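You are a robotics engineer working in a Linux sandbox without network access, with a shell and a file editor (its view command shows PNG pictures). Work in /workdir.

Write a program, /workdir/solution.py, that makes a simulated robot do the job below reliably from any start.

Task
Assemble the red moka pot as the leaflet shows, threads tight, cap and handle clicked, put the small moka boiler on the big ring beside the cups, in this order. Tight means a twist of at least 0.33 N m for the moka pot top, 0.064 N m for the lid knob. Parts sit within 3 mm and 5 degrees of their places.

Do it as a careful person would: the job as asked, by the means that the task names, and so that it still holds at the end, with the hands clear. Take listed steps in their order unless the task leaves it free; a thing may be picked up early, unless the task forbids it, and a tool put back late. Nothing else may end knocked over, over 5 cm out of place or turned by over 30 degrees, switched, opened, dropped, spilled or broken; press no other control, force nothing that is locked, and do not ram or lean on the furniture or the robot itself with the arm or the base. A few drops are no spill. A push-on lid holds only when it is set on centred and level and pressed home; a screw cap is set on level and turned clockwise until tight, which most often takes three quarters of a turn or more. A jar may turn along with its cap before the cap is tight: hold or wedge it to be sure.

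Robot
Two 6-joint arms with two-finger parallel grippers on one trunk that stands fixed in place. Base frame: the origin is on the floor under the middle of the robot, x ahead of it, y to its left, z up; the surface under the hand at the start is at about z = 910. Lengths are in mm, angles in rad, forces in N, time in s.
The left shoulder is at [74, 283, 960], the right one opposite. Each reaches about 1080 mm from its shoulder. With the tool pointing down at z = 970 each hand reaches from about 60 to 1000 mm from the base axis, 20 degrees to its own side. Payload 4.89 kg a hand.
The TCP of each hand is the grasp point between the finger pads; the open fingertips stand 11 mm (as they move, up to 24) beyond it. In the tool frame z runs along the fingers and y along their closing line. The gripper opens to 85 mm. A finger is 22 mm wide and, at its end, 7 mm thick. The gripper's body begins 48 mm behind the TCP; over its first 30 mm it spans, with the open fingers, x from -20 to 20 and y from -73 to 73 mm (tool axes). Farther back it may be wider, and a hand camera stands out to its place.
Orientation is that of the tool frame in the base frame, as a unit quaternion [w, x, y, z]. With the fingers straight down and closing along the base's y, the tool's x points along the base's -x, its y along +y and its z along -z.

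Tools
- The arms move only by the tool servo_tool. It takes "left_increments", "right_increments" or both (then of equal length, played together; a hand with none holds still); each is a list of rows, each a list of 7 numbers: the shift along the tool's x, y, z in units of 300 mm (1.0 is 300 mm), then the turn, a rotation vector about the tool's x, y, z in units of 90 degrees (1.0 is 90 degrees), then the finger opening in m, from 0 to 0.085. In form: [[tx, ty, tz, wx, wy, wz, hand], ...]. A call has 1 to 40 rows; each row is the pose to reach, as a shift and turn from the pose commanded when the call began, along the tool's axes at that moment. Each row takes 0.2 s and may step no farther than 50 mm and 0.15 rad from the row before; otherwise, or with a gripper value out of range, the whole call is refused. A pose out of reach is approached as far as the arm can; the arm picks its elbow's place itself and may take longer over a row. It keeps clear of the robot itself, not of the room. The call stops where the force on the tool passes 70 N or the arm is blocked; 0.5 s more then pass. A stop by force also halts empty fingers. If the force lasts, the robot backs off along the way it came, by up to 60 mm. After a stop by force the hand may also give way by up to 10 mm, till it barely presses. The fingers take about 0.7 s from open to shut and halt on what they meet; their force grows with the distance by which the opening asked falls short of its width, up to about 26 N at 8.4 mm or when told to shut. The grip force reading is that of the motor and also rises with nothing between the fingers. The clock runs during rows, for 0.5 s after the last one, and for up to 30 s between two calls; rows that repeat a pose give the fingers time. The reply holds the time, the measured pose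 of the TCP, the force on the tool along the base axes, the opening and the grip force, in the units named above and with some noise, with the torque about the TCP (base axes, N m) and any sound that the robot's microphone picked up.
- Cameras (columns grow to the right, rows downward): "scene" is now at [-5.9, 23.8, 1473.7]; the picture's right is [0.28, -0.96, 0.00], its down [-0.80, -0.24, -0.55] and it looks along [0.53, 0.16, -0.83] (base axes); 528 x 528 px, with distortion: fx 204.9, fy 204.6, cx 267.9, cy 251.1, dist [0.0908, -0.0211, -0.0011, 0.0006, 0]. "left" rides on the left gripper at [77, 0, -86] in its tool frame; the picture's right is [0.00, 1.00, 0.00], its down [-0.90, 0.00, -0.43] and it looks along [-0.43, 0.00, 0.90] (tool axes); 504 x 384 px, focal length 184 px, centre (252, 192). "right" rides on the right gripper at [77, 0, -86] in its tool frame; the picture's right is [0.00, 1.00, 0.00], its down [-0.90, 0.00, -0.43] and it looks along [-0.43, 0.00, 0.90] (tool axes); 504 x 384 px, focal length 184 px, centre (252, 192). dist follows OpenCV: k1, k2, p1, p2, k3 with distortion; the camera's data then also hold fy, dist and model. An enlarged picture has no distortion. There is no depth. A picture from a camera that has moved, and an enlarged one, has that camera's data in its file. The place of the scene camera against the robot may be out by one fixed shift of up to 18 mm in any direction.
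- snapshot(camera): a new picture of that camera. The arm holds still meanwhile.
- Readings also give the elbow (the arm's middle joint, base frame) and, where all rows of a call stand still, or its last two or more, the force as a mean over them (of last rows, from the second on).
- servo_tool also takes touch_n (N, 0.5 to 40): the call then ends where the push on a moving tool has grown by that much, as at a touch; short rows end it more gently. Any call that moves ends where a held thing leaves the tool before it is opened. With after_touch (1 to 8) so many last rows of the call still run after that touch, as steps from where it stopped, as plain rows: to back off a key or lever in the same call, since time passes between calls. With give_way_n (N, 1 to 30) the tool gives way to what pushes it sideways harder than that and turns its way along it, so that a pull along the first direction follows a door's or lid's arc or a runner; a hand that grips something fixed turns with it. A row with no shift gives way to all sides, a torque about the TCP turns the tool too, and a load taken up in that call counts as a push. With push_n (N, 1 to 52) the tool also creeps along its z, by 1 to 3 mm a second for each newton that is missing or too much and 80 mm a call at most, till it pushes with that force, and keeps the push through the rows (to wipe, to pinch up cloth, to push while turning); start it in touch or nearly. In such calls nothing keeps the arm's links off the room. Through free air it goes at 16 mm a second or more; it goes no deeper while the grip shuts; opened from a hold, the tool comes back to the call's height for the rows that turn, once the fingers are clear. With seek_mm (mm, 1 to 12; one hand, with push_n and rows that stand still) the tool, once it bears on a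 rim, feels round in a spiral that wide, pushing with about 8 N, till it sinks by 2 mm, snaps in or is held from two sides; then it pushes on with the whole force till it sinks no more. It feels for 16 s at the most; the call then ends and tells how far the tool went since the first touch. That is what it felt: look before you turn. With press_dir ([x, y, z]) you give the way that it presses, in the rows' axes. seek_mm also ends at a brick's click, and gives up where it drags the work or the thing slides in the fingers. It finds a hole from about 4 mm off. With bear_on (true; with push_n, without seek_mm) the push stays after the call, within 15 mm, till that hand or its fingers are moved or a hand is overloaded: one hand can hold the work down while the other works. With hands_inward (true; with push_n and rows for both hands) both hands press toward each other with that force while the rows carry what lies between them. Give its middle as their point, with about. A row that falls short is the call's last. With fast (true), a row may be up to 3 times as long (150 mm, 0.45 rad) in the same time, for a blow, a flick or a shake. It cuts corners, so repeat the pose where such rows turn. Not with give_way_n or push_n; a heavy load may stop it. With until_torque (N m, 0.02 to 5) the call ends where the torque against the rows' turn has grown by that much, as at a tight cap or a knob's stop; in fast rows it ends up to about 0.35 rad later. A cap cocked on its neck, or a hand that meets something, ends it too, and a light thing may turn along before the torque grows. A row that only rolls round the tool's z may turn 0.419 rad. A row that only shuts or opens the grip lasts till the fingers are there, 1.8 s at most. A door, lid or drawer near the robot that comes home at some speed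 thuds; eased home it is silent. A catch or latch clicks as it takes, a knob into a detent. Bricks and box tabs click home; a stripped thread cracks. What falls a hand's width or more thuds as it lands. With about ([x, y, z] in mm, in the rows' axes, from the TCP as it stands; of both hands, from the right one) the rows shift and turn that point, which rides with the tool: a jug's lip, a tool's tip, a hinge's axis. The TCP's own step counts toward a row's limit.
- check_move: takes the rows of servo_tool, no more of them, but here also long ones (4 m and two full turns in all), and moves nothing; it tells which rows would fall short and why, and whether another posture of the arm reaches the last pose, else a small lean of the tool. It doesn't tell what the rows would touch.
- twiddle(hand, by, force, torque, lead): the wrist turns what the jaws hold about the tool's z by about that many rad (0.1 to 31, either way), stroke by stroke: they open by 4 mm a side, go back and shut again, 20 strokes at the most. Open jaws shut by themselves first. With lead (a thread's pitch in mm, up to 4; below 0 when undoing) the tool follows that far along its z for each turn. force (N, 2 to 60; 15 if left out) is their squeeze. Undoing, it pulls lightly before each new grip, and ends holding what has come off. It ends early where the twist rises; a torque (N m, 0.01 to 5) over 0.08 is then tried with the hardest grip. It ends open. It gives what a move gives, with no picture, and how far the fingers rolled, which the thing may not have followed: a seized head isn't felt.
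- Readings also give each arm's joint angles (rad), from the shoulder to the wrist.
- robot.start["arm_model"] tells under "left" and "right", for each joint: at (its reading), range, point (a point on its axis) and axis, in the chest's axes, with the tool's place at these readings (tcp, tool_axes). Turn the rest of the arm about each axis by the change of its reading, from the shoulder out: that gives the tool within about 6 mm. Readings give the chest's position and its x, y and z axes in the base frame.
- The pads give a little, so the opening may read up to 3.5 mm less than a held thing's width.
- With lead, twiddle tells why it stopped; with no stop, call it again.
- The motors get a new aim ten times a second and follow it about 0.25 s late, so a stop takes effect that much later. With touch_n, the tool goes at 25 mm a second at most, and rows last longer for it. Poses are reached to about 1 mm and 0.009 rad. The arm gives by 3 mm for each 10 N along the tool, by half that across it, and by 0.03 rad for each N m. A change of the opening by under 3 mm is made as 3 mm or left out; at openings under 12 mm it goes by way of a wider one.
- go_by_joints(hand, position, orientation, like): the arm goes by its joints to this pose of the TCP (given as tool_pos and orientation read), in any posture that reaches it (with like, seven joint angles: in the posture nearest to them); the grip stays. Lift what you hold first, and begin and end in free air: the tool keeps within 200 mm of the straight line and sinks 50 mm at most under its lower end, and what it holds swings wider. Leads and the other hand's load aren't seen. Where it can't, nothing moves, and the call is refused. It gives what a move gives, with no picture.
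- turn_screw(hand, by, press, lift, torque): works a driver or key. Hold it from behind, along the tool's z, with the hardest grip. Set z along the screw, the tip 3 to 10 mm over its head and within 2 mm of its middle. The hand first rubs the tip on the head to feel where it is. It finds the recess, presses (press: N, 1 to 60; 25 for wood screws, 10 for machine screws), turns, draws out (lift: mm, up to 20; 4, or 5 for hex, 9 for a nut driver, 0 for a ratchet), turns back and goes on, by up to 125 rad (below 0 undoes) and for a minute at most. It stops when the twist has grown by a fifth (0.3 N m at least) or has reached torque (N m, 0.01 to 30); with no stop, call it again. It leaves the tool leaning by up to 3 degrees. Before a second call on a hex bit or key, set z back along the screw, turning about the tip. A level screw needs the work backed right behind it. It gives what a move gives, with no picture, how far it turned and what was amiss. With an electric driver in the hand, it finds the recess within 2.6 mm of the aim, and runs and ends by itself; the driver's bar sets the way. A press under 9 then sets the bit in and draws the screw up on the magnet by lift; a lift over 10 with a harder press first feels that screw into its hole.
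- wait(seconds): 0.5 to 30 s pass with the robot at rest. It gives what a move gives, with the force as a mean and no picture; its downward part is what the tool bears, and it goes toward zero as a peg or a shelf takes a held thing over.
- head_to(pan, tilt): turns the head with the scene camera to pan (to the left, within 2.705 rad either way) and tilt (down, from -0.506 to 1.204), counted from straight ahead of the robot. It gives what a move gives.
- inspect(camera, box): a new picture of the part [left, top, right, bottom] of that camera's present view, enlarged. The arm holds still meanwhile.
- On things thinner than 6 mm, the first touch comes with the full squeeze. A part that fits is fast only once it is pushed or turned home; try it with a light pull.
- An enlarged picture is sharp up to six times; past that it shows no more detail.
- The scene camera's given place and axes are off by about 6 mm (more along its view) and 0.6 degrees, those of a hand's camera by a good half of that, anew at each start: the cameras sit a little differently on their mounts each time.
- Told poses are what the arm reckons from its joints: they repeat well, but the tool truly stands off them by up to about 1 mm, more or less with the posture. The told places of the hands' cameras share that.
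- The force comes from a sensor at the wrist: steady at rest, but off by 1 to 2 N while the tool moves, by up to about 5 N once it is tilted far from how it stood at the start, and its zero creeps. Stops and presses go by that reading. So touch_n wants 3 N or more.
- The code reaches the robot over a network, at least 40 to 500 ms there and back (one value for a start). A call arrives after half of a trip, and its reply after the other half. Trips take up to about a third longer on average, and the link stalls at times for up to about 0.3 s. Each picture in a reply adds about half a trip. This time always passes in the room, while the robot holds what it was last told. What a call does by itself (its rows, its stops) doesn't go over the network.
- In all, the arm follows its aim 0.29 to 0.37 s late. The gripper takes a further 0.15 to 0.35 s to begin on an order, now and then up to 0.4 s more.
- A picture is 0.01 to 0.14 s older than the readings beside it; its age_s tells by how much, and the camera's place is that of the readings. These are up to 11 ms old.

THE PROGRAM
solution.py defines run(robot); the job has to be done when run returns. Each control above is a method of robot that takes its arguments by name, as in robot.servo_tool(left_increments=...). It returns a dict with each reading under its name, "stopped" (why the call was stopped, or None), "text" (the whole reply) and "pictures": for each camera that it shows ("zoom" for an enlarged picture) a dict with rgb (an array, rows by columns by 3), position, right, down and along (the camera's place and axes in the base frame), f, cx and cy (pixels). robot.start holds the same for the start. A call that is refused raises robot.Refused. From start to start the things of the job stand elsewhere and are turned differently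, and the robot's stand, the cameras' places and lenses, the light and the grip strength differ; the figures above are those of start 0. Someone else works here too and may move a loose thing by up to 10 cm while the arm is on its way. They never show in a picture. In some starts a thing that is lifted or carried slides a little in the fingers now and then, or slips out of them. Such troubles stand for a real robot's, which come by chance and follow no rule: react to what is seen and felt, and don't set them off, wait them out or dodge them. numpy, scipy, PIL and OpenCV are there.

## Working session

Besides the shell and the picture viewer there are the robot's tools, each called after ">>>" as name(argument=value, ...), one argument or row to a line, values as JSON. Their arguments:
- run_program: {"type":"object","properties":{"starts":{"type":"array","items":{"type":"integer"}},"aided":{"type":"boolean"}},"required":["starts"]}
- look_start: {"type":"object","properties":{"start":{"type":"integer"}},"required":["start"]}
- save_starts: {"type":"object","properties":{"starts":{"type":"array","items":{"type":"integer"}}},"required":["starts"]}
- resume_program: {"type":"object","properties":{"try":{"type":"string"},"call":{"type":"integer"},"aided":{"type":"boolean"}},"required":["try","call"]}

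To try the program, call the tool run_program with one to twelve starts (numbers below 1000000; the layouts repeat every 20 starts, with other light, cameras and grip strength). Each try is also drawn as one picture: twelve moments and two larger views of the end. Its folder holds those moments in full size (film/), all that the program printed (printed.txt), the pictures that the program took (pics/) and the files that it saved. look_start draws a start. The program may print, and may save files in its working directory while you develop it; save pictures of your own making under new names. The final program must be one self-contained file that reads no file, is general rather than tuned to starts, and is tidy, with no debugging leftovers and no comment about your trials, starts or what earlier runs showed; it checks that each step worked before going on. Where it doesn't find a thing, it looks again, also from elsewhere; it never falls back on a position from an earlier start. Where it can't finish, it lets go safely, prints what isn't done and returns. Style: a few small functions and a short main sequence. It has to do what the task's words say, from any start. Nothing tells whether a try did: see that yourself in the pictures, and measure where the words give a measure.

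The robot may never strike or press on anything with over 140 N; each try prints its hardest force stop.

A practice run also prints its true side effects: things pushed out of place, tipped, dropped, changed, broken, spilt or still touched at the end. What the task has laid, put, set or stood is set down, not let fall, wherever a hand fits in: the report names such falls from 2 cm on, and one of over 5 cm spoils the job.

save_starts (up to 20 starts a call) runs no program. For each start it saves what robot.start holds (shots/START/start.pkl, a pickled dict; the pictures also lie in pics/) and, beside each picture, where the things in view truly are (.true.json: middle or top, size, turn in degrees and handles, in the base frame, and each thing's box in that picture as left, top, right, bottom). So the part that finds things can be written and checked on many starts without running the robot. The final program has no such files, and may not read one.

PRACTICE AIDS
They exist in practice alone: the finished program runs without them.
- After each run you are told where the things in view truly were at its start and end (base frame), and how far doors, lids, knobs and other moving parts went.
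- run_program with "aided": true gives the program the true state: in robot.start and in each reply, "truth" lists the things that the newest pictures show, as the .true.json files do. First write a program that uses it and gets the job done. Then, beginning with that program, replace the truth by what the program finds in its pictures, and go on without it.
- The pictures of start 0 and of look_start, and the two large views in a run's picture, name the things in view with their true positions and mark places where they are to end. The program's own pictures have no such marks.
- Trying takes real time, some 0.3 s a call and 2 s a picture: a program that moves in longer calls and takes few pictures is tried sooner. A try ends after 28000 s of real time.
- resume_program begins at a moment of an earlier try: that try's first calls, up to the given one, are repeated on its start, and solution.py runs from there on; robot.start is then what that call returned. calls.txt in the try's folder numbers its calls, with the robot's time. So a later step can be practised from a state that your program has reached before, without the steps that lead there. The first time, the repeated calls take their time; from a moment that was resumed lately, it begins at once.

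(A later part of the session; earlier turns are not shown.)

```bash
cd /workdir && cat fin/a_geometry.py fin/b_shapes.py fin/d_parts.py fin/e_scene.py
```

```text
"""Assembles the red moka pot and stands it on the big hob ring beside the cups.

Things are found by fitting their edges to pictures from the hand cameras. Lengths are in mm,
angles in rad, forces in N and torques in N m.
"""
import itertools
import math
import re
from dataclasses import dataclass
from functools import cached_property, lru_cache

import cv2
import numpy as np
from scipy.optimize import least_squares
from scipy.spatial import ConvexHull
from scipy.spatial.transform import Rotation

COUNTER = 910.0
BOARD = COUNTER + 8
X, Y, Z = np.eye(3)
DOWN = np.diag([-1.0, 1.0, -1.0])


class Trouble(Exception):
    """A step did not go as it should."""


# ---------------------------------------------------------------- geometry

def length(v):
    return float(np.linalg.norm(v))


def unit(v):
    return np.asarray(v, float) / max(length(v), 1e-12)


def turn(vector):
    return Rotation.from_rotvec(vector).as_matrix()


def turn_vector(R):
    return Rotation.from_matrix(R).as_rotvec()


def swing(a, b):
    """The shortest turn that takes direction a to direction b."""
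    normal = np.cross(a, b)
    return turn(unit(normal) * math.atan2(length(normal), np.dot(a, b)))


def pointing(direction=-Z, yaw=0.0):
    """Tool orientation with the fingers along direction; at yaw 0 the camera is on the robot's side."""
    return swing(-Z, direction) @ turn(Z * yaw) @ DOWN


def circle(count):
    """Unit vectors evenly round the z axis."""
    angles = (np.arange(count) + 0.5) * math.tau / count
    return np.c_[np.cos(angles), np.sin(angles), np.zeros(count)]


class Pose:
    """A place and an orientation; calling it maps points out of its frame."""

    def __init__(self, p=(0, 0, 0), R=np.eye(3)):
        self.p, self.R = np.array(p, float), R
        self.axis = R[:, 2]
        self.tilt = math.acos(min(1, max(-1, R[2, 2])))

    def __call__(self, points):
        return self.p + np.asarray(points, float) @ self.R.T

    def __matmul__(self, other):
        return Pose(self(other.p), self.R @ other.R)

    def __add__(self, shift):
        return Pose(self.p + shift, self.R)

    def inverse(self):
        return Pose(-self.R.T @ self.p, self.R.T)

    def upright(self):
        return Pose(self.p, swing(self.axis, Z) @ self.R)

    def back(self, distance):
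        return self + self.axis * -distance


SPINS = [Pose(R=turn(Z * angle)) for angle in np.arange(24) * math.tau / 24]


# ---------------------------------------------------------------- shapes

def segment(a, b, weight, step):
    """Points, tangents and weights along a straight edge."""
    size = length(b - a)
    count = max(1, round(size / step))
    points = a + (np.arange(count)[:, None] + 0.5) / count * (b - a)
    return points, np.tile((b - a) / size, (count, 1)), np.full(count, weight * size / count)


class Turned:
    """Solid of revolution; its section lists (radius, height, how well an edge shows there)."""

    def __init__(self, *section):
        self.section = np.array(section, float)
        self.corners = np.concatenate([r * circle(16) + z * Z for r, z, _ in section])
        radius, height = self.section[:, :2].max(0)
        mask = np.zeros((int(height * 4) + 4, int(radius * 4) + 4), np.uint8)
        cv2.fillPoly(mask, [np.round((self.section[:, :2] * 4 + [0, 1]) * 16).astype(np.int32)], 1, shift=4)
        self.mask = cv2.erode(mask, np.ones((3, 3), np.uint8)).astype(bool)

    def inside(self, Q):
        rows, columns = self.mask.shape
        return self.mask[np.clip((Q[..., 2] * 4 + 1.5).astype(int), 0, rows - 1),
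                         np.minimum((np.hypot(Q[..., 0], Q[..., 1]) * 4 + 0.5).astype(int), columns - 1)]

    def edges(self, eye, step):
        for r, z, weight in self.section[self.section[:, 2] > 0]:
            ring = circle(max(12, round(math.tau * r / step)))
            yield r * ring + z * Z, np.cross(Z, ring), np.full(len(ring), weight * math.tau * r / len(ring))
        for (r0, z0, _), (r1, z1, _) in zip(self.section, self.section[1:]):
            if z1 > z0 + 3:
                cosine = (r0 + (r1 - r0) / (z1 - z0) * (eye[2] - z0)) / max(length(eye[:2]), 1e-6)
                for side in (1, -1) if abs(cosine) < 0.95 else ():
                    angle = math.atan2(eye[1], eye[0]) + side * math.acos(cosine)
                    out = np.array([math.cos(angle), math.sin(angle), 0])
                    yield segment(r0 * out + z0 * Z, r1 * out + z1 * Z, 1, step)


class Block:
    """Convex prism: a profile in (x, z) drawn out to +-half along y; crease weighs its inner edges."""

    def __init__(self, profile, half, crease=0.5, bevel=0.0, weight=1.0):
        outer = np.array(profile, float)
        inner = outer - bevel * np.sign(outer - outer.mean(0))
        hull = ConvexHull([(x, side * y, z) for points, y in ((outer, half - bevel), (inner, half))
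                           for x, z in points for side in (-1, 1)])
        self.corners, self.planes = hull.points, hull.equations
        self.faces = np.unique(self.planes.round(4), axis=0)
        self.weights = (0, weight, weight * crease)
        self.lines = [(i, j, *hull.points[np.delete(hull.simplices[i], k)])
                      for i, others in enumerate(hull.neighbors) for k, j in enumerate(others)
                      if i < j and self.planes[i, :3] @ self.planes[j, :3] < 0.999]

    def inside(self, Q):
        return (Q @ self.faces[:, :3].T + self.faces[:, 3]).max(-1) < -0.15

    def edges(self, eye, step):
        front = (self.planes[:, :3] @ eye + self.planes[:, 3] > 0).astype(int)
        for i, j, a, b in self.lines:
            if self.weights[front[i] + front[j]]:
                yield segment(a, b, self.weights[front[i] + front[j]], step)


def box(x0, x1, z0, z1, half, **look):
    return Block([(x0, z0), (x1, z0), (x1, z1), (x0, z1)], half, **look)


class Shape:
    """Solids, each with its pose in one frame; hiders cover edges but show none of their own."""

    def __init__(self, *solids, hiders=()):
        self.solids = [s if isinstance(s, tuple) else (s, Pose()) for s in solids]
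        self.hiders = self.solids + list(hiders)
        self.corners = np.concatenate([at(solid.corners) for solid, at in self.solids])
        low, high = self.corners.min(0), self.corners.max(0)
        self.size, self.height = (high - low).max(), high[2]
        self.middle = np.r_[self.solids[0][1](self.solids[0][0].corners).mean(0)[:2], (low[2] + high[2]) / 2]
        self.extent = max(length(at(solid.corners).max(0) - low) for solid, at in self.hiders)

    def placed(self, pose):
        return [(solid, pose @ at) for solid, at in self.solids]

    @lru_cache(maxsize=3000)
    def sketch(self, direction):
        """A coarse outline, as seen from about a hand camera's height in a direction."""
        return self.outline(330 * unit(direction), 24)

    def outline(self, eye, count=48):
        """Points, tangents and weights of the edges that an eye sees."""
        P, T, W = map(np.concatenate, zip(*(
            (at(points), tangents @ at.R.T, weights) for solid, at in self.solids
            for points, tangents, weights in solid.edges(at.inverse()(eye), 3 * self.size / count))))
        rays = (eye - P) / np.linalg.norm(eye - P, axis=1, keepdims=True)
        Q = P[:, None] + rays[:, None] * np.arange(1, min(self.extent, 110), 1.2)[:, None]
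        seen = ~np.any([solid.inside(at.inverse()(Q)).any(1) for solid, at in self.hiders], 0)
        return P[seen], T[seen], W[seen]


# ---------------------------------------------------------------- the parts

def around(height, aside=0.0, angles=np.arange(24) * math.tau / 24):
    """Holds from above on a round part: poses of the point between the fingertips."""
    return [Pose(R=turn(Z * angle)) @ Pose([0, aside, height], DOWN) for angle in angles]


def across(height, play=(0,)):
    """Holds from above that leave the pot's handle and spout free."""
    return around(height, angles=[side + angle for side in (0, math.pi) for angle in play])


@dataclass(eq=False)
class Thing:
    name: str
    shape: Shape
    colour: tuple = None    # a point on it, and the least and most of View.colours there
    holds: list = None
    width: float = 0        # between the fingers
    seat: Pose = Pose()     # in the finished pot, from the boiler's foot
    host: "Thing" = None    # the part that takes it
    entered: float = 0      # its foot sinks below this height only if it goes in
    lean: float = 0.35      # most lean of the hand with which it can still be put in
    squeeze: float = 10
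    loose: float = 0        # how much higher it sits before it is screwed or pressed home
    rests: tuple = (0, math.pi / 2, math.pi)    # tilts at which it can lie, the usual one first
    keyed: bool = False     # whether its turn about its own axis shows
    lift: float = 15        # height at which it is looked at in the hand

    def any_tilts(self):
        """Tilts at which it may have come to lie after a fall, also leaning on something."""
        return np.arange(min(self.rests), min(max(self.rests) + 0.5, 3.2), math.pi / 8)


STEEL = (-2, -0.08, -0.2), (0.6, 0.1, 0.1)
TOP_BODY = Turned((29, 0, 0), (31.5, 0, 0.5), (31.5, 22, 0), (30.5, 23, 1), (33.5, 81, 1), (31.6, 81, 1),
                  (28.5, 23, 0), (10, 23, 0), (5.9, 63.5, 1), (5.1, 65.3, 2), (0, 65.3, 0), (0, 19, 0), (29, 19, 0))
TOP_POST = box(31, 46.4, 53.5, 59.3, 6.4), box(38, 43, 59.3, 72.5, 2.5, weight=2)

BOILER = Thing(
    "boiler",
    Shape(Turned((0, 0, 0), (34.7, 1.5, 0.5), (35, 26, 0), (33.8, 36, 0), (31.1, 46, 0.7), (28, 46, 0),
                 (28, 56, 0), (27, 58, 1), (25.4, 57.8, 1), (25, 44, 0), (32, 26, 0), (32, 3, 0), (0, 3, 0))),
    ((0, 0, 45), (-2, -0.08, -0.15), (-0.1, 0.1, 0.12)), around(48), 56)
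FUNNEL = Thing(
    "funnel",
    Shape(Turned((0, 0, 0), (4, 0, 1), (4, 20, 0), (24.7, 30, 1), (24.7, 50.5, 0), (27, 50.5, 0), (27.2, 51.7, 1),
                 (22.7, 51.7, 1), (22.4, 34, 0), (19.5, 30.5, 0.3), (2.9, 22, 2), (0, 20, 0))),
    ((0, 0, 42), *STEEL), around(48.5), 54, Pose(Z * 8), BOILER, 22, lean=0.9,
    rests=(0, 0.97, 1.47, math.pi))
SIEVE = Thing(
    "sieve",
    Shape(Turned((0, 0, 0), (21.1, 0, 0.5), (21.2, 17.2, 1), (19.3, 16.8, 1), (19.3, 2, 0.5), (0, 2, 0))),
    ((0, 0, 10), *STEEL), around(12), 43, Pose(Z * 40), FUNNEL, 55)
PAD = Thing(
    "coffee pad",
    Shape(Turned((0, 0, 0), (16.2, 0, 0), (18.4, 2, 1), (18.4, 11, 1), (16.2, 13, 0.5), (0, 13, 0))),
    ((0, 0, 9), (-1.1, 0.2, 0.05), (-0.1, 0.4, 0.25)), around(8), 37, Pose(Z * 43), SIEVE, 56,
    squeeze=2, rests=(0, math.pi / 2))
GASKET = Thing(
    "gasket",
    Shape(Turned((18.8, 0, 0.5), (21.5, 0, 0), (21.5, 2, 0), (27, 2, 0.7), (27.2, 5.8, 1), (18.9, 5.8, 1),
                 (17.8, 2.2, 0.7))),
    ((22.5, 0, 5), (0, -0.08, -0.15), (0.8, 0.08, 0.04)), around(2.5, aside=20.6), 12.5, Pose(Z * 57.5),
    FUNNEL, 62, lean=0.2, rests=(0, math.pi))
FILTER = Thing(
    "filter disc",
    Shape(Turned((0, 0, 0), (17.5, 0, 0.5), (17.5, 3, 0), (26.5, 3, 0.3), (26.5, 4.6, 1), (0, 4.6, 0))),
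    ((0, 0, 4), *STEEL), around(1.6), 53, Pose(Z * 60.5), GASKET, 66, lean=0.2, rests=(0, math.pi))
TOP = Thing(
    "top", Shape(TOP_BODY, *TOP_POST),
    ((0, 0, 55), (-3, 0.2, -0.2), (0.5, 2, 0.3)), across(59, np.arange(-4, 5) * 0.22), 66.8, Pose(Z * 47), BOILER,
    56.5, squeeze=16, loose=5, keyed=True)
CAP = Thing(
    "cap",
    Shape(Turned((6.5, 0, 1), (9.8, 0.2, 1), (9.8, 14, 1), (7.8, 16, 1), (0, 16, 0), (0, 11, 0), (6.5, 11, 0))),
    ((0, 0, 9), (-1.5, -0.1, 0.25), (0.8, 0.25, 1.2)), around(9), 20, Pose(Z * 102), TOP, 109, lean=0.2,
    loose=2)
HANDLE = Thing(
    "handle",
    Shape(box(-5.9, 9.1, 0, 15.5, 8, crease=0.3, weight=2),
          box(-3.1, 3.1, 15.5, 15.6, 3.1, crease=0), box(-3.1, 3.1, -0.1, 0, 3.1, crease=0),
          Block([(10, 15), (10, 4), (14, 1.7), (25, 1.7), (25, 13.5)], 7.8, 0, 1.2),
          Block([(15, 13.9), (15, -42), (26.6, -43.5), (27.2, -41), (28.8, 9), (26, 13.3)], 7.8, 0, 1.2)),
    ((21, 0, -10), (-1.42, -0.08, -0.3), (-0.2, 0.08, 0.02)),
    [Pose([21.3, 5.5 * side, -18], np.c_[-Z, -side * X, side * Y]) for side in (1, -1)],
    13.5, Pose([40.5, 0, 106.3]), TOP, 113, lean=0.2, loose=1.7, rests=(-math.pi / 2, math.pi / 2), keyed=True)
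LID = Thing(
    "lid",
    Shape(Turned((0, 0, 0), (29.5, 0, 0.5), (29.5, 6.5, 0), (34, 6.5, 0.7), (34, 9, 1), (20, 13, 0),
                 (2.5, 14.5, 0), (2.5, 24, 2), (0, 24, 0))),
    ((10, 0, 13), *STEEL), around(3), 68, Pose(Z * 121.5), TOP, 125.5, lean=0.55, rests=(0, 2.7))
KNOB = Thing(
    "knob",
    Shape(Turned((0, 0, 0), (8.8, 0.3, 1), (9, 11, 0), (12, 13, 1), (12, 19.2, 1), (10, 21.1, 1), (0, 21, 0))),
    ((0, 0, 14), (-3, -0.08, -0.3), (-0.1, 0.08, 0.02)), around(12), 24, Pose(Z * 136), LID, 142.5, lean=0.55,
    loose=3, rests=(0, 1.38, math.pi))
PARTS = BOILER, FUNNEL, SIEVE, PAD, GASKET, FILTER, TOP, CAP, HANDLE, LID, KNOB

SOCKET_HOLDS = [Pose([6.5, 0, 3], turn(Z * angle) @ DOWN) for angle in (math.pi, 0)]
SOCKET_WIDTH = 16
PRESS_POINTS = {CAP: (0, 0, 16), HANDLE: (6.5, 0, 15.5)}

CUP = Shape(Turned((0, 0, 0), (17, 0, 0), (27, 12, 0), (30, 28, 0), (30.5, 55, 0.5), (29, 56.5, 1), (26.8, 55.3, 1),
                   (26, 28, 0), (20, 10, 0), (0, 6, 0)))
CUPS = [Thing("cup", CUP, rests=(0,)) for _ in range(2)]
RING = Shape(Turned((110.3, 0, 1), (114.2, 0, 1)))
LEAFLET = Thing("leaflet", Shape(*[(box(19 * k - 10, 200 - 3 * k, 0, 33.2 * (k + 1), 220), Pose(-220 * Y))
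                                   for k in range(8)]))


def assembly(parts):
    """The pot as it is with these parts put together."""
    shape = Shape(*(solid for part in parts for solid in part.shape.placed(part.seat)))
    if TOP in parts:
        return Thing("pot", shape, ((0, 0, 90), *TOP.colour[1:]), across(100), TOP.width, squeeze=TOP.squeeze,
                     rests=(0,), keyed=True, lift=7)
    return Thing("pot", shape, None, BOILER.holds, BOILER.width, rests=(0,))


def among(part, parts):
    """The part's shape, with the other parts at their seats hiding its edges."""
    return Shape(*part.shape.solids, hiders=[solid for other in parts if other is not part
                                             for solid in other.shape.placed(part.seat.inverse() @ other.seat)])


# ---------------------------------------------------------------- the counter

class Scene:
    """Top view of the counter: its boards, the things found on it and clutter that was not recognised."""
    ORIGIN, STEP, SIZE = np.array([150, -900]), 3, (300, 560)
    CLUTTER_TOP = COUNTER + 60

    def __init__(self):
        self.floor = np.full(self.SIZE, COUNTER, np.float32)
        self.clutter = np.zeros(self.SIZE, np.float32)
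        self.things, self.last_seen = {}, {}
        self.snapped = False    # whether a snap was heard since the last part was put in

    def lose(self, thing):
        """Notes that the thing is not where it is booked."""
        self.last_seen[thing] = self.things.pop(thing)(thing.shape.middle)

    def things_at(self, point):
        return [thing for thing, pose in self.things.items() if length((pose(thing.shape.middle) - point)[:2]) < 35]

    def map_surfaces(self, views):
        """Boards show by their colour; the counter is bare where the views agree on its pattern."""
        bare = np.max([agreement(views, plane_grid(self.ORIGIN, 2 * np.array(self.SIZE), level, self.STEP / 2))
                       for level in (COUNTER, BOARD)], 0)
        self.clutter = np.clip((0.65 - bare[::2, ::2]) / 0.4, 0, 1).astype(np.float32)
        grid, wood = plane_grid(self.ORIGIN, self.SIZE, BOARD, self.STEP), 0
        for view in views:
            colours = view.colours(grid)
            wooden = ((colours > (-0.8, 0.06, 0.04)) & (colours < (0.6, 0.21, 0.25))).all(-1)
            wood = wood + view.sees(grid) * (wooden - 0.5)
        mask = cv2.morphologyEx((wood > 0).astype(np.uint8), cv2.MORPH_OPEN, np.ones((7, 7)))
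        for contour in cv2.findContours(mask, cv2.RETR_EXTERNAL, cv2.CHAIN_APPROX_SIMPLE)[0]:
            if cv2.contourArea(contour) * self.STEP ** 2 > 120 ** 2:
                cv2.fillConvexPoly(self.floor, cv2.convexHull(contour), BOARD)

    def cells(self, points):
        return np.clip(np.round((points[..., :2] - self.ORIGIN) / self.STEP), 0, np.array(self.SIZE) - 1).astype(int)

    def lookup(self, image, points):
        cells = self.cells(points)
        return image[cells[..., 0], cells[..., 1]]

    def heights(self, without=(), margin=3):
        """Height of everything known, each thing widened by margin."""
        image = self.floor.copy()
        for thing, pose in self.things.items():
            for solid, at in thing.shape.placed(pose) if thing not in without else ():
                corners, layer = at(solid.corners), np.zeros_like(image)
                hull = cv2.convexHull(self.cells(corners)[:, ::-1].astype(np.int32))
                image = np.maximum(image, cv2.fillConvexPoly(layer, hull, float(corners[:, 2].max())))
        width = 2 * round(margin / self.STEP) + 1
        return cv2.dilate(image, cv2.getStructuringElement(cv2.MORPH_ELLIPSE, (width, width)))

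    def ceiling(self, laden=False):
        """The height above which a hand may move fast; loads are carried low."""
        return np.maximum(self.heights(margin=18), COUNTER + 25 if laden else self.CLUTTER_TOP) + 18

    def vacant(self, thing, pose):
        """Whether the thing could lie there, on the counter and not inside another."""
        middle = pose(thing.shape.middle)
        return COUNTER - 6 < pose(thing.shape.corners)[:, 2].min() < BOARD + 13 and all(
            length((at(other.shape.middle) - middle)[:2]) > min(thing.shape.size, other.shape.size, 70) * 0.6
            for other, at in self.things.items() if other is not thing)

    def overlap(self, heights, points):
        return float((self.lookup(heights, points) - points[:, 2]).max())

    def cluttered(self, points):
        return self.lookup(self.clutter, np.asarray(points))

    def crowding(self, points):
        """How far, from 0 to 1, the points reach into clutter."""
        return float((self.cluttered(points) * (self.CLUTTER_TOP - points[:, 2]) / 60).max(initial=0))

    def free_spot(self, near):
        """The place next to near that has the most level, bare room round it."""
        heights = self.heights()
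        taken = (self.clutter > 0.5) | (heights > self.floor + 9) | (cv2.erode(heights, np.ones((3, 3))) < heights - 4)
        room = cv2.distanceTransform((~taken).astype(np.uint8), cv2.DIST_L2, 5) * self.STEP
        grid = plane_grid(self.ORIGIN, self.SIZE, 0, self.STEP) + self.floor[..., None] * Z
        merit = np.minimum(room, 70) - 0.12 * np.linalg.norm(grid - near, axis=-1)
        return grid[np.unravel_index(merit.argmax(), self.SIZE)]
```

```bash
cd /workdir && cat fin/c_vision.py; cat dev_log.py; cat tr.sh; cat off.py
```

```text
# ---------------------------------------------------------------- pictures

def finger_reach(opening):
    """How far the fingertips stand beyond the TCP."""
    return math.sqrt(57.1 ** 2 - ((opening - 13) / 2) ** 2) - 33.4


def smooth(image, sigma):
    return cv2.GaussianBlur(image, (0, 0), sigma)


def pick_pixels(image, uv):
    return cv2.remap(image, uv.astype(np.float32), None, cv2.INTER_LINEAR)


def edge_image(rgb):
    """Thin edges, each pixel holding their strength and doubled direction as a 2-vector."""
    image = smooth(np.log(rgb.astype(np.float32) + 30), 0.9)
    tensor = (((cv2.Sobel(image, -1, 1, 0) + 1j * cv2.Sobel(image, -1, 0, 1)) / 8) ** 2).mean(-1)
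    slope, angle = np.sqrt(abs(tensor)), np.angle(tensor) / 2
    v, u = np.indices(slope.shape, np.float32)
    du, dv = np.cos(angle), np.sin(angle)
    before, after = (cv2.remap(slope, u + k * du, v + k * dv, cv2.INTER_LINEAR) for k in (-1, 1))
    noise = np.percentile(slope, 30)
    weight = np.clip((slope - 2.5 * noise) / (slope + 2 * noise + 0.008), 0, 1) / np.maximum(abs(du), abs(dv))
    on = (weight > 0) & (slope >= before) & (slope > after)
    peak = 0.5 * (before - after) / np.minimum(before - 2 * slope + after, -1e-9)
    u, v, value = (u + peak * du)[on], (v + peak * dv)[on], (weight * np.exp(2j * angle))[on]
    edges = np.zeros(slope.shape, np.complex64)
    for x, y in itertools.product((np.floor(u), np.floor(u) + 1), (np.floor(v), np.floor(v) + 1)):
        at = np.clip(y, 0, len(edges) - 1).astype(int), np.clip(x, 0, edges.shape[1] - 1).astype(int)
        np.add.at(edges, at, value * (1 - abs(u - x)) * (1 - abs(v - y)))
    edges[:2] = edges[-2:] = edges[:, :2] = edges[:, -2:] = 0
    return np.dstack([edges.real, edges.imag])


class View:
    """A picture with its camera. mount corrects the told camera pose; white is the counter's log colour."""

    def __init__(self, picture, mount, white=0.0, hand=None):
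        axes = np.c_[picture["right"], picture["down"], picture["along"]]
        self.eye, self.axes = picture["position"] + axes @ mount[:3], axes @ turn(mount[3:6])
        self.f, self.centre = picture["f"], np.array([picture["cx"], picture["cy"]]) - 0.5
        self.rgb, self.white, self.hand = picture["rgb"], white, hand

    def project(self, P):
        lens = self.axes * (self.f, self.f, 1) + np.outer(self.axes[:, 2], [*self.centre, 0])
        u, v, depth = ((P.reshape(-1, 3) - self.eye.astype(P.dtype)) @ lens.astype(P.dtype)).T
        depth = np.maximum(depth, 1e-3)
        return np.stack([u / depth, v / depth], -1).reshape(*P.shape[:-1], 2)

    def on_plane(self, uv, z):
        d = np.concatenate([(uv - self.centre) / self.f, np.ones_like(uv[..., :1])], -1) @ self.axes.T
        return self.eye + d * (z - self.eye[2]) / d[..., 2:]

    def sees(self, P, margin=2):
        uv = self.project(P)
        return ((uv >= margin) & (uv <= np.array(self.rgb.shape[1::-1]) - 1 - margin)).all(-1)

    def scale(self, P):
        """Pixels to the mm at P."""
        return self.f / max((P - self.eye) @ self.axes[:, 2], 1)

    @lru_cache(maxsize=12)
    def colour_image(self):
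        r, g, b = (np.log(smooth(self.rgb, 1.5) + 5.0) - self.white).transpose(2, 0, 1)
        return np.dstack([(r + g + b) / 3, r - g, g - b]).astype(np.float32)

    def colours(self, P):
        """Brightness, redness and yellowness at a grid of points, against the counter's."""
        return pick_pixels(self.colour_image(), self.project(P))

    @cached_property
    def thin_edges(self):
        return edge_image(self.rgb)

    @lru_cache(maxsize=30)
    def edges(self, blur):
        """The edge image, spread by blur pixels."""
        edges = smooth(self.thin_edges, blur) * np.float32(math.hypot(blur, 0.4) * 2.5)
        return edges / np.maximum(1, np.hypot(edges[..., :1], edges[..., 1:]))

    def behind_fingers(self, P):
        hidden = np.zeros(len(P), bool)
        if self.hand:
            tool, opening = self.hand
            eye, rays = tool.inverse()(self.eye), (P - self.eye) @ tool.R
            for side in (-1, 1):
                corners = np.array([[-12, side * (opening / 2 - 0.3), -70],
                                    [12, side * (opening / 2 + 16), finger_reach(opening) + 1]])
                t = np.sort((corners[:, None] - eye) / rays, 0)
                hidden |= t[0].max(1) < np.minimum(t[1].min(1), 1)
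        return hidden


class Outline:
    """The edges that views should show of a shape, for rating poses near one pose.

    The columns of basis are the shifts and turns that a row of amounts is counted in.
    """

    def __init__(self, shape, views, pose, basis=np.eye(6)[:, :3], coarse=False):
        self.pivot, self.basis = pose(shape.middle + Z * shape.height / 5), basis
        self.seen, self.total = [], 1e-6
        for view in views:
            eye = pose.inverse()(view.eye)
            P, T, W = shape.sketch(tuple(np.round(8 * unit(eye)))) if coarse else shape.outline(eye)
            P, T = pose(P), T @ pose.R.T
            shown = view.sees(P) & ~view.behind_fingers(P)
            if shown.sum() >= 3:
                self.add(view, P[shown], T[shown], W[shown])

    def add(self, view, P, T, W):
        uv = view.project(P)
        tangents = view.project(P + T) - uv
        sizes = np.linalg.norm(tangents, axis=1) + 1e-9
        normals = tangents[:, ::-1] * [1, -1] / sizes[:, None]
        W = W * np.minimum(1, sizes / view.scale(self.pivot))
        wanted = np.c_[normals[:, 0] ** 2 - normals[:, 1] ** 2, 2 * normals.prod(1)] * W[:, None]
        nudged = P + 1e-3 * (self.basis.T[:, None, :3] + np.cross(self.basis.T[:, None, 3:], P - self.pivot))
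        slopes = ((view.project(nudged) - uv) * normals).sum(-1).T * 1e3
        self.seen.append((view, *map(np.float32, (P - self.pivot, normals, wanted, slopes))))
        self.total += W.sum()

    def moves(self, amounts):
        steps = amounts @ self.basis.T
        return self.pivot + steps[:, :3], turn(steps[:, 3:])

    def matches(self, amounts, blur, offsets=(0,)):
        """For each view: how well its edges match at the outline's points and beside them."""
        pivots, turns = (array.astype(np.float32) for array in self.moves(amounts))
        for view, P, normals, wanted, slopes in self.seen:
            pixels = 1.4 ** round(math.log(max(blur * view.scale(self.pivot), 0.75), 1.4))
            uv = view.project((turns.reshape(-1, 3) @ P.T).reshape(len(turns), 3, -1).swapaxes(1, 2) + pivots[:, None])
            found = (pick_pixels(view.edges(pixels), uv + k * pixels * normals) * wanted for k in offsets)
            yield [(pair[..., 0] + pair[..., 1]) / self.total for pair in found], slopes / pixels

    def score(self, amounts, blur):
        return sum((here.sum(1) for (here,), _ in self.matches(amounts, blur)), np.zeros(len(amounts)))

    def climb(self, amounts, blur, prior):
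        """One Gauss-Newton step toward a better score, drawn weakly toward prior."""
        stiffness = np.tile(0.02 * np.eye(len(prior)), (len(amounts), 1, 1))
        pull = 0.004 * (prior - amounts)
        for sides, slopes in self.matches(amounts, blur, (-1, 0, 1)):
            before, here, after = np.maximum(sides, 0)
            stiffness += ((before + here + after)[..., None] * slopes).transpose(0, 2, 1) @ slopes
            pull += 2 * (after - before) @ slopes
        return amounts + np.linalg.solve(stiffness, pull[..., None])[..., 0]


def fit(shape, views, pose, spread, axes=None, blur=1.5, fine=0.15, starts=32):
    """The pose near the given one at which the shape's edges best match the views, and its score (0 to 1).

    spread: how far off the pose may be, as three shifts and three turns along axes (its own if left out).
    """
    spread = np.array(spread, float)
    free = spread > 0
    basis = (np.kron(np.eye(2), pose.R if axes is None else axes) * spread)[:, free]
    nearby = np.minimum(1, np.array([1, 1, 1.5, 0.04, 0.04, 0.04])[free] / spread[free])
    random, prior = np.random.default_rng(0), np.zeros(free.sum())
    for count, scatter, coarse, steps in ((30 * starts, 1, 0.6, 12), (starts, nearby, 0.25, 10), (1, 0, 0, 4)):
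        outline = Outline(shape, views, pose, basis)

        def best(amounts, blur, count):
            merit = outline.score(amounts, blur) - 0.002 * ((amounts - prior) ** 2).sum(1)
            return amounts[np.argsort(-merit)[:count]]

        amounts = best(random.normal(size=(count, len(prior))) * scatter, blur, starts)
        amounts[-1] = 0
        for width in np.geomspace(max(fine, blur * coarse), fine, steps):
            amounts = outline.climb(amounts, width, prior)
        amounts = best(amounts, fine, 1)
        (pivot,), (R,) = outline.moves(amounts)
        pose, prior = Pose(pivot, R) @ (pose + -outline.pivot), prior - amounts[0]
    return pose, float(outline.score(amounts, fine)[0])


def evidence(shape, views, pose, blur=0.3, doubt=0.2):
    """The length of the edges that the views confirm, less a share of all that they should show."""
    outline = Outline(shape, views, pose)
    return (outline.score(np.zeros((1, 3)), blur)[0] - doubt) * outline.total


def nearest_views(views, points, count=5):
    """The views that show the points largest; a big thing need not show whole."""
    share = 0.8 if np.ptp(points[:, 0]) < 180 else 0.4
    views = [view for view in views if view.sees(points).mean() > share]
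    return sorted(views, key=lambda view: length(view.eye - points.mean(0)) / view.f)[:count]


def coloured(views, points, low, high):
    """Which of the points have a colour within these bounds in at least half of the views."""
    colours = np.array([view.colours(points[None])[0] for view in views])
    return ((colours > low) & (colours < high)).all(-1).mean(0) >= 0.5


def plane_grid(origin, size, z, step=1):
    return np.dstack([*(np.indices(size) * step + np.reshape(origin, (2, 1, 1))), np.full(size, z)]).astype(np.float32)


def agreement(views, grid):
    """How well, up to 1, the views agree about the pattern at each point of a grid: a surface lies where they do."""
    total, squares, count = np.zeros((3, *grid.shape[:2]))
    for view in views:
        grey, seen = view.colours(grid)[..., 0], view.sees(grid, 10)
        pattern = grey - smooth(grey, 3)
        pattern *= seen / np.sqrt(smooth(pattern ** 2, 3) + 1e-6)
        total, squares, count = total + pattern, squares + pattern ** 2, count + seen
    return smooth(total ** 2 - squares, 3) / (smooth(squares * (count - 1), 3) + 0.1)


def search(shape, views, area, rests, levels, colour=None, tile=64):
    """Likely poses, best first, of a shape that lies in one of the equally tilted rests on one of the levels."""
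    cell = np.mgrid[:tile:4, :tile:4].reshape(2, -1).T + 2 - tile / 2
    shifts = np.concatenate([np.c_[cell, np.full(len(cell), z - levels[0])] for z in levels])
    probe, found, poses = colour[0] if colour else shape.middle, [], []
    height = levels[0] + ((probe - shape.corners) @ rests[0][2]).max()
    for x, y in itertools.product(*(np.arange(low + tile / 2, high + tile / 2, tile) for low, high in area)):
        centre = np.array([x, y, height])
        near = nearest_views(views, centre + (shape.corners - probe) @ rests[0].T, 4)
        tried = shifts[coloured(near, centre + shifts, *colour[1:])] if colour and near else shifts
        for R in rests if len(near) >= 2 and len(tried) else ():
            pose = Pose(centre - R @ probe, R)
            scores = Outline(shape, near, pose, coarse=True).score(tried, 2.2)
            found.append((scores.max(), pose + tried[scores.argmax()]))
    for _, pose in sorted(found, key=lambda entry: -entry[0]):
        if sum(length(pose(shape.middle) - other(shape.middle)) < 15 for other in poses) < min(len(rests), 3):
            poses.append(pose)
            yield pose


# ---------------------------------------------------------------- camera calibration

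def counter_colour(pictures):
    """Log colour of the stone: the brighter, least red part of what the pictures show."""
    pixels = np.log(np.concatenate([smooth(p["rgb"], 2)[::6, ::6].reshape(-1, 3) for p in pictures]) + 5.0)
    pixels = pixels[pixels.mean(1) > np.percentile(pixels.mean(1), 40)]
    redness = pixels[:, 0] - pixels[:, 1]
    return np.median(pixels[redness <= np.median(redness)], 0)


def speckles(view, grid):
    """The counter's pattern as seen from above, and where it is bare stone."""
    rgb = cv2.remap(view.rgb, view.project(grid).astype(np.float32), None, cv2.INTER_CUBIC).astype(np.float32)
    grey, soft, seen = np.log(rgb.mean(-1) + 20), smooth(rgb, 3) + 10, view.sees(grid)
    tint = np.log(soft[..., 0] / soft[..., 2])
    stone = cv2.erode((abs(tint - np.percentile(tint[seen], 35)) < 0.15).astype(np.uint8), np.ones((19, 19)))
    inside = cv2.erode(seen.astype(np.uint8), np.ones((47, 47)), borderValue=0)
    return smooth(grey, 0.9) - smooth(grey, 6), stone & inside


def match_speckles(first, second, mask):
    """Pairs of grid places at which two such patterns show the same speckle."""
    corners, pairs = cv2.goodFeaturesToTrack(first, 150, 0.01, 14, mask=mask, blockSize=11), []
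    for u, v in [] if corners is None else corners[:, 0].astype(int):
        match = cv2.matchTemplate(second[v - 22:v + 23, u - 22:u + 23], first[v - 9:v + 10, u - 9:u + 10],
                                  cv2.TM_CCOEFF_NORMED)
        j, i = np.unravel_index(match.argmax(), match.shape)
        if match[j, i] > 0.88 and 0 < min(i, j) and max(i, j) < 26:
            dj, di = (0.5 * (a - c) / (a - 2 * b + c) for a, b, c in (match[j - 1:j + 2, i], match[j, i - 1:i + 2]))
            pairs.append([v, u, v + j - 13 + dj, u + i - 13 + di])
    return np.reshape(pairs, (-1, 2, 2))


def calibrate(pictures):
    """The error of a hand camera's mount that makes its pictures of the counter agree."""
    x, sigma = np.zeros(7), np.array([3, 3, 3, 0.006, 0.006, 0.006, 1])
    eyes = np.array([picture["position"][:2] for picture in pictures])
    origin, size = eyes.min(0) - 250, tuple((np.ptp(eyes, axis=0) + 500).astype(int))

    def misfit(x, scale):
        views, z = [View(picture, x) for picture in pictures], COUNTER + x[6]
        gaps = np.concatenate([(views[i].on_plane(a, z) - views[j].on_plane(b, z))[:, :2].ravel()
                               for i, j, a, b in pairs]) / scale
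        return np.r_[np.sign(gaps) * np.sqrt(np.log1p(gaps ** 2)), x / sigma]

    for scales in ((3, 1), (1, 0.4)):
        views, z, pairs = [View(picture, x) for picture in pictures], COUNTER + x[6], []
        flat = [speckles(view, plane_grid(origin, size, z)) for view in views]
        for i, j in itertools.combinations(range(len(views)), 2):
            places = match_speckles(flat[i][0], flat[j][0], flat[i][1] & flat[j][1]) + origin
            places = np.dstack([places, np.full((len(places), 2), z)])
            pairs.append((i, j, views[i].project(places[:, 0]), views[j].project(places[:, 1])))
        for scale in scales:
            x = least_squares(misfit, x, x_scale=sigma, args=(scale,)).x
    return x[:6]


import pickle, time, sys, traceback
np.set_printoptions(precision=2, suppress=True, linewidth=200)
NAMES={'boiler':'small moka boiler','pot':'small moka boiler','funnel':'moka pot funnel','sieve':'sieve insert','coffee pad':'coffee pad','gasket':'rubber gasket','filter disc':'filter disc','top':'moka pot top','cap':'splash cap','handle':'moka pot handle','lid':'moka pot lid','knob':'lid knob'}
LOG=[]; TRUTH={}; WHEN={}; COUNT=[0,0,0]; TRACE=open('trace.txt','w'); T0=time.time()
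def say(*a): print('  #',*a,file=TRACE,flush=True)
_print=print
def print(*a,**k):
    _print(*a,**k)
    if 'file' not in k: _print('## ',*a,file=TRACE,flush=True)
class Spy:
    def __init__(s,robot): s.r=robot; s.start=robot.start; s.Refused=robot.Refused; s.note(robot.start)
    def note(s,r):
        t=r.get('truth') or []
        for x in (t['things'] if isinstance(t,dict) else t):
            o=TRUTH.get(x['name'])
            if o and 'leaflet' in x['name'] and (o['centre'],o['yaw'])!=(x['centre'],x['yaw']): print('MOVED',x['name'],x['centre'],x['yaw'],'calls',WHEN[x['name']],COUNT[1])
            TRUTH[x['name']]=x; WHEN[x['name']]=COUNT[1]
    def __getattr__(s,k):
        def call(**kw):
            fake=None
            if k=='servo_tool' and 'at' in FAKE:
                key,rows=next(iter(kw.items()))
                if np.abs(np.array(rows)[:,:3]@np.array(CUR[0].aim.R).T)[:,:2].max()>0.05:
                    n=min(len(rows)-1,36,int(FAKE.pop('at')*len(rows))); rows=[list(x) for x in rows[:n+3]]
                    for x in rows[n:]: x[6]=min(0.085,x[6]+0.026)
                    kw[key]=rows; fake=FAKE['now']=1
            r=getattr(s.r,k)(**kw); COUNT[1]+=1; s.note(r)
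            if fake: r['stopped']='the held thing left the tool'
            if k=='inspect': r['pictures']['zoom']['n']=COUNT[0]; COUNT[0]+=1
            h=kw.get('camera') or ('left' if 'left_increments' in kw else 'right')
            e=' | '.join(x for x in r['text'].split('\n') if not x.startswith(('clock','left_','right_','chest','head pan')) and 'joints allow' not in x)
            if k=='servo_tool': print(COUNT[1],r['clock'],h[0],len(kw[h+'_increments']),' '.join(f'{a}={b}' for a,b in kw.items() if 'incr' not in a),r[h+'_tool_pos'],'F',r[h+'_ft_force'],'T',r[h+'_ft_torque'],'g',r[h+'_opening'],r[h+'_grasp_force'],'J6',r[h+'_joint angles'][-1],e[:150],file=TRACE,flush=True)
            else: print(COUNT[1],k,h,COUNT[0]-1,file=TRACE,flush=True)
            return r
        return call
_init=View.__init__
def _vinit(self,picture,*a,**k): _init(self,picture,*a,**k); self.n=picture.get('n')
View.__init__=_vinit
def vdump(v): return dict(n=v.n,eye=v.eye,axes=v.axes,f=v.f,centre=v.centre,white=v.white,hand=v.hand and (v.hand[0].p,v.hand[0].R,v.hand[1]))
def record(kind,name,views,pose,score,**more):
    LOG.append(dict(kind=kind,name=name,views=[vdump(v) for v in views],p=pose.p,R=pose.R,score=score,call=COUNT[1],truth=TRUTH.get(NAMES.get(name,name)),**more))
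    pickle.dump(LOG,open('log.pkl','wb'))
def tr(name):
    n=NAMES.get(name,name); t=TRUTH.get(n)
    return f"true {t['centre'][:2]} foot {t['centre'][2]-t['size'][2]/2} tilt {t['tilt']} yaw {t['yaw']}"+('' if WHEN[n]>=COUNT[1]-6 else ' (old)') if t else ''
_fit=fit
def fit(shape,views,pose,spread,axes=None,**k):
    q,sc=_fit(shape,views,pose,spread,axes,**k)
    if k.get('starts')!=8:
        f=sys._getframe(1); c=f.f_code.co_name; L=f.f_locals
        if c in ('fit_thing','fit_in_hand'): c=f.f_back.f_code.co_name
        thing=L.get('thing') or L.get('part') or (Thing('ring',RING) if c=='measure_ring' else HANDLE)
        if c=='measure_seat': thing=thing.host
        A=np.eye(3) if axes is None else axes
        say(f'{c} {thing.name} {sc:.2f} at',q.p.round(1),'d',(A.T@(q.p-pose.p)).round(1),'rot',np.degrees(A.T@turn_vector(q.R@pose.R.T)).round(1),f'tilt {math.degrees(q.tilt):.1f} yaw {math.degrees(math.atan2(q.R[1,0],q.R[0,0])):.0f}',tr(thing.name))
        record(c,thing.name,views,q,sc,p0=pose.p,R0=pose.R,built=COUNT[2])
    return q,sc
_find=find
def find(scene,things,views):
    t=time.time(); _find(scene,things,views)
    record('survey','all',views,Pose(),0,T=dict(TRUTH),things=[x.name for x in things],found={k.name:(v.p,v.R) for k,v in scene.things.items()})
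    for x in things:
        q=scene.things.get(x); say('find',x.name,q and (q.p.round(1),round(math.degrees(q.tilt))),tr(x.name))
    say('find took',round(time.time()-t))
_cand=candidates
def candidates(scene,thing,views,area,by_colour):
    t=time.time(); c=_cand(scene,thing,views,area,by_colour)
    record('cand',thing.name,views,Pose(),0,area=area)
    say('candidates',thing.name,[(q.p.round(),round(math.degrees(q.tilt))) for q in c[:5]],tr(thing.name),'took',round(time.time()-t)); return c
_drop=Arm.dropped
def _dr(self):
    if self.load: print('slip',self.load[0].name,self.held().p.round(),'fake' if FAKE.pop('now',0) else 'REAL')
    return _drop(self)
Arm.dropped=_dr
FAKE={}; SLIPS={}; CUR=[]
_travel=Arm.travel
def _tv(self,goal,*a,**k):
    CUR[:]=[self]
    if self.load and self.load[0].name in SLIPS and length((goal.p-self.aim.p)[:2])>30:
        FAKE['at']=SLIPS.pop(self.load[0].name)
    try: _travel(self,goal,*a,**k)
    finally: FAKE.pop('at',0)
Arm.travel=_tv
def traced(cls,name):
    f=getattr(cls,name)
    def g(self,*a,**k):
        if cls is Job: COUNT[2]=len(self.built)
        say('>',name,*[getattr(x,'name',getattr(x,'side','')) for x in a],f'real {time.time()-T0:.0f} cpu {time.process_time():.0f}')
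        return f(self,*a,**k)
    setattr(cls,name,g)
for _n in ('install','take','put_in','see_on_pot','see_on_counter','measure_seat','hand_over','click','screw','regrip','set_down','carry','look_for'): traced(Job,_n)
_release=Arm.release
def _rel(self,o): say('release',self.load[0].name,'foot',self.held().p.round(1),'tilt',round(math.degrees(self.held().tilt),1)); _release(self,o)
Arm.release=_rel
class Abort(BaseException): pass
ATTEMPTS=8; OVER=[0]; STATE=None; HOOK=None
_over=Job.look_over
def _ov(self,*a,**k):
    OVER[0]+=1
    if OVER[0]>3: raise Abort('too many surveys')
    return _over(self,*a,**k)
Job.look_over=_ov
def key(t): return 'pot' if t.name=='pot' else ([*PARTS,*CUPS,LEAFLET].index(t))
_persist=Job.persist
def _ps(self,step,*a):
    global STATE
    tag=a[0].name.replace(' ','') if a else step.__name__
    if STATE:
        if tag!=STATE['tag']: return
        S=STATE; STATE=None; self.built=list(PARTS[:S['n']]); self.pot=assembly(self.built) if S['n']>1 else BOILER
        self.scene.floor,self.scene.clutter=S['floor'].astype(np.float32),S['clutter'].astype(np.float32)/255; self.ring=Pose(*S['ring'])
        for k,v in S['things'].items(): self.things[self.pot if k=='pot' else [*PARTS,*CUPS,LEAFLET][k]]=Pose(*v)
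        for arm,(m,w,aim,asked) in zip(self.arms,S['arms']): arm.mount,arm.white,arm.aim,arm.asked=m,w,Pose(*aim),asked
        COUNT[1]=S['call']
        if HOOK: HOOK(self)
    if self.ring: pickle.dump(dict(tag=tag,call=COUNT[1],n=len(self.built),floor=self.scene.floor.astype(np.int16),clutter=(self.scene.clutter*255).astype(np.uint8),ring=(self.ring.p,self.ring.R),
        things={key(k):(v.p,v.R) for k,v in self.things.items()},arms=[(x.mount,x.white,(x.aim.p,x.aim.R),x.asked) for x in self.arms]),open(f'state_{tag}.pkl','wb'))
    def loud(*a):
        try: return step(*a)
        except Trouble: raise
        except Exception: print('CRASH',traceback.format_exc()[-700:]); raise
    return _persist(self,loud,*a)
Job.persist=_ps
_run=run
def run(robot):
    try: _run(Spy(robot))
    except Abort as e: print('abort',e)
    except Exception: print(traceback.format_exc()[-900:])
    print('real',round(time.time()-T0),'cpu',round(time.process_time()))

#!/bin/bash
# tr.sh RUN FROM TO : a part of the trace
awk -v a="$2" -v b="$3" '$0~a{f=1} f&&$0~b&&!($0~a){exit} f' runs/$1/trace.txt | sed 's/stopped in row/STOP/; s/the force on the tool changed by as much as was asked.*//; s/the commanded pose.*//; s/stops so far: [0-9]*, the hardest at [0-9]* N//' | cut -c1-${W:-190}
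import glob,pickle,sys,json
from PIL import Image
from mont import mont
exec('\n'.join(open(f).read() for f in sorted(glob.glob('/workdir/fin/[a-y]_*.py'))))
np.set_printoptions(precision=2,suppress=True,linewidth=200)
BY={p.name:p for p in PARTS}
def mkview(d,files):
    v=View.__new__(View); v.eye,v.axes,v.f,v.centre,v.white=d['eye'],d['axes'],d['f'],d['centre'],d['white']
    v.hand=d['hand'] and (Pose(*d['hand'][:2]),d['hand'][2]); v.rgb=np.array(Image.open(files[d['n']]).convert('RGB')); return v
def entries(pattern,kind=None,name=None):
    for run in sorted(glob.glob('/workdir/runs/'+pattern)):
        if not glob.glob(run+'/log.pkl'): continue
        files=sorted(glob.glob(run+'/pics/*_zoom.png'),key=lambda f:int(f.split('/')[-1].split('_')[0]))
        for e in pickle.load(open(run+'/log.pkl','rb')):
            if kind in (None,e['kind']) and name in (None,e['name']):
                e['V']=[mkview(d,files) for d in e['views']]; e['pose']=Pose(e['p'],e['R']); e['run']=run.split('/')[-1]; yield e
def overlay(shape,v,pose,tag='',n=80):
    im=(255*(v.rgb/255.)**0.75).astype(np.uint8); o=Outline(shape,[v],pose)
    for q in (v.project(o.pivot+o.seen[0][1]) if o.seen else []): cv2.circle(im,(int(round(q[0])),int(round(q[1]))),1,(0,255,0),-1)
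    cv2.putText(im,tag,(5,22),0,.7,(255,255,0),2); return im
```

```bash
cd /workdir && cat runs/047_start119/printed.txt | head -60; ls runs/047_start119; echo; cat runs/047_start125/printed.txt | head -60
```

```text
Trouble: the fingers do not close on the thing as they should
Trouble: the funnel is not where it was seen
Trouble: the fingers do not close on the thing as they should
Trouble: the fingers do not close on the thing as they should
Trouble: the fingers do not close on the thing as they should
Trouble: the fingers do not close on the thing as they should
Trouble: the fingers do not close on the thing as they should
Trouble: the fingers do not close on the thing as they should
Not done: fitting the funnel, fitting the sieve, fitting the coffee pad, fitting the gasket, fitting the filter disc, fitting the top, fitting the cap, fitting the handle, fitting the lid, fitting the knob, standing the pot on the ring
real 613 cpu 82
calls.txt
film
film.png
log.pkl
pics
printed.txt
solution.py
state_clear_hands.pkl
state_funnel.pkl
trace.txt

Trouble: the load has touched something on the way
Trouble: the pot is not in the middle of the ring
Trouble: the pot is not where it was seen
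Trouble: the pot is not to be seen
Trouble: the pot is not where it was seen
Trouble: the pot is not where it was seen
abort too many surveys
real 1986 cpu 361
```

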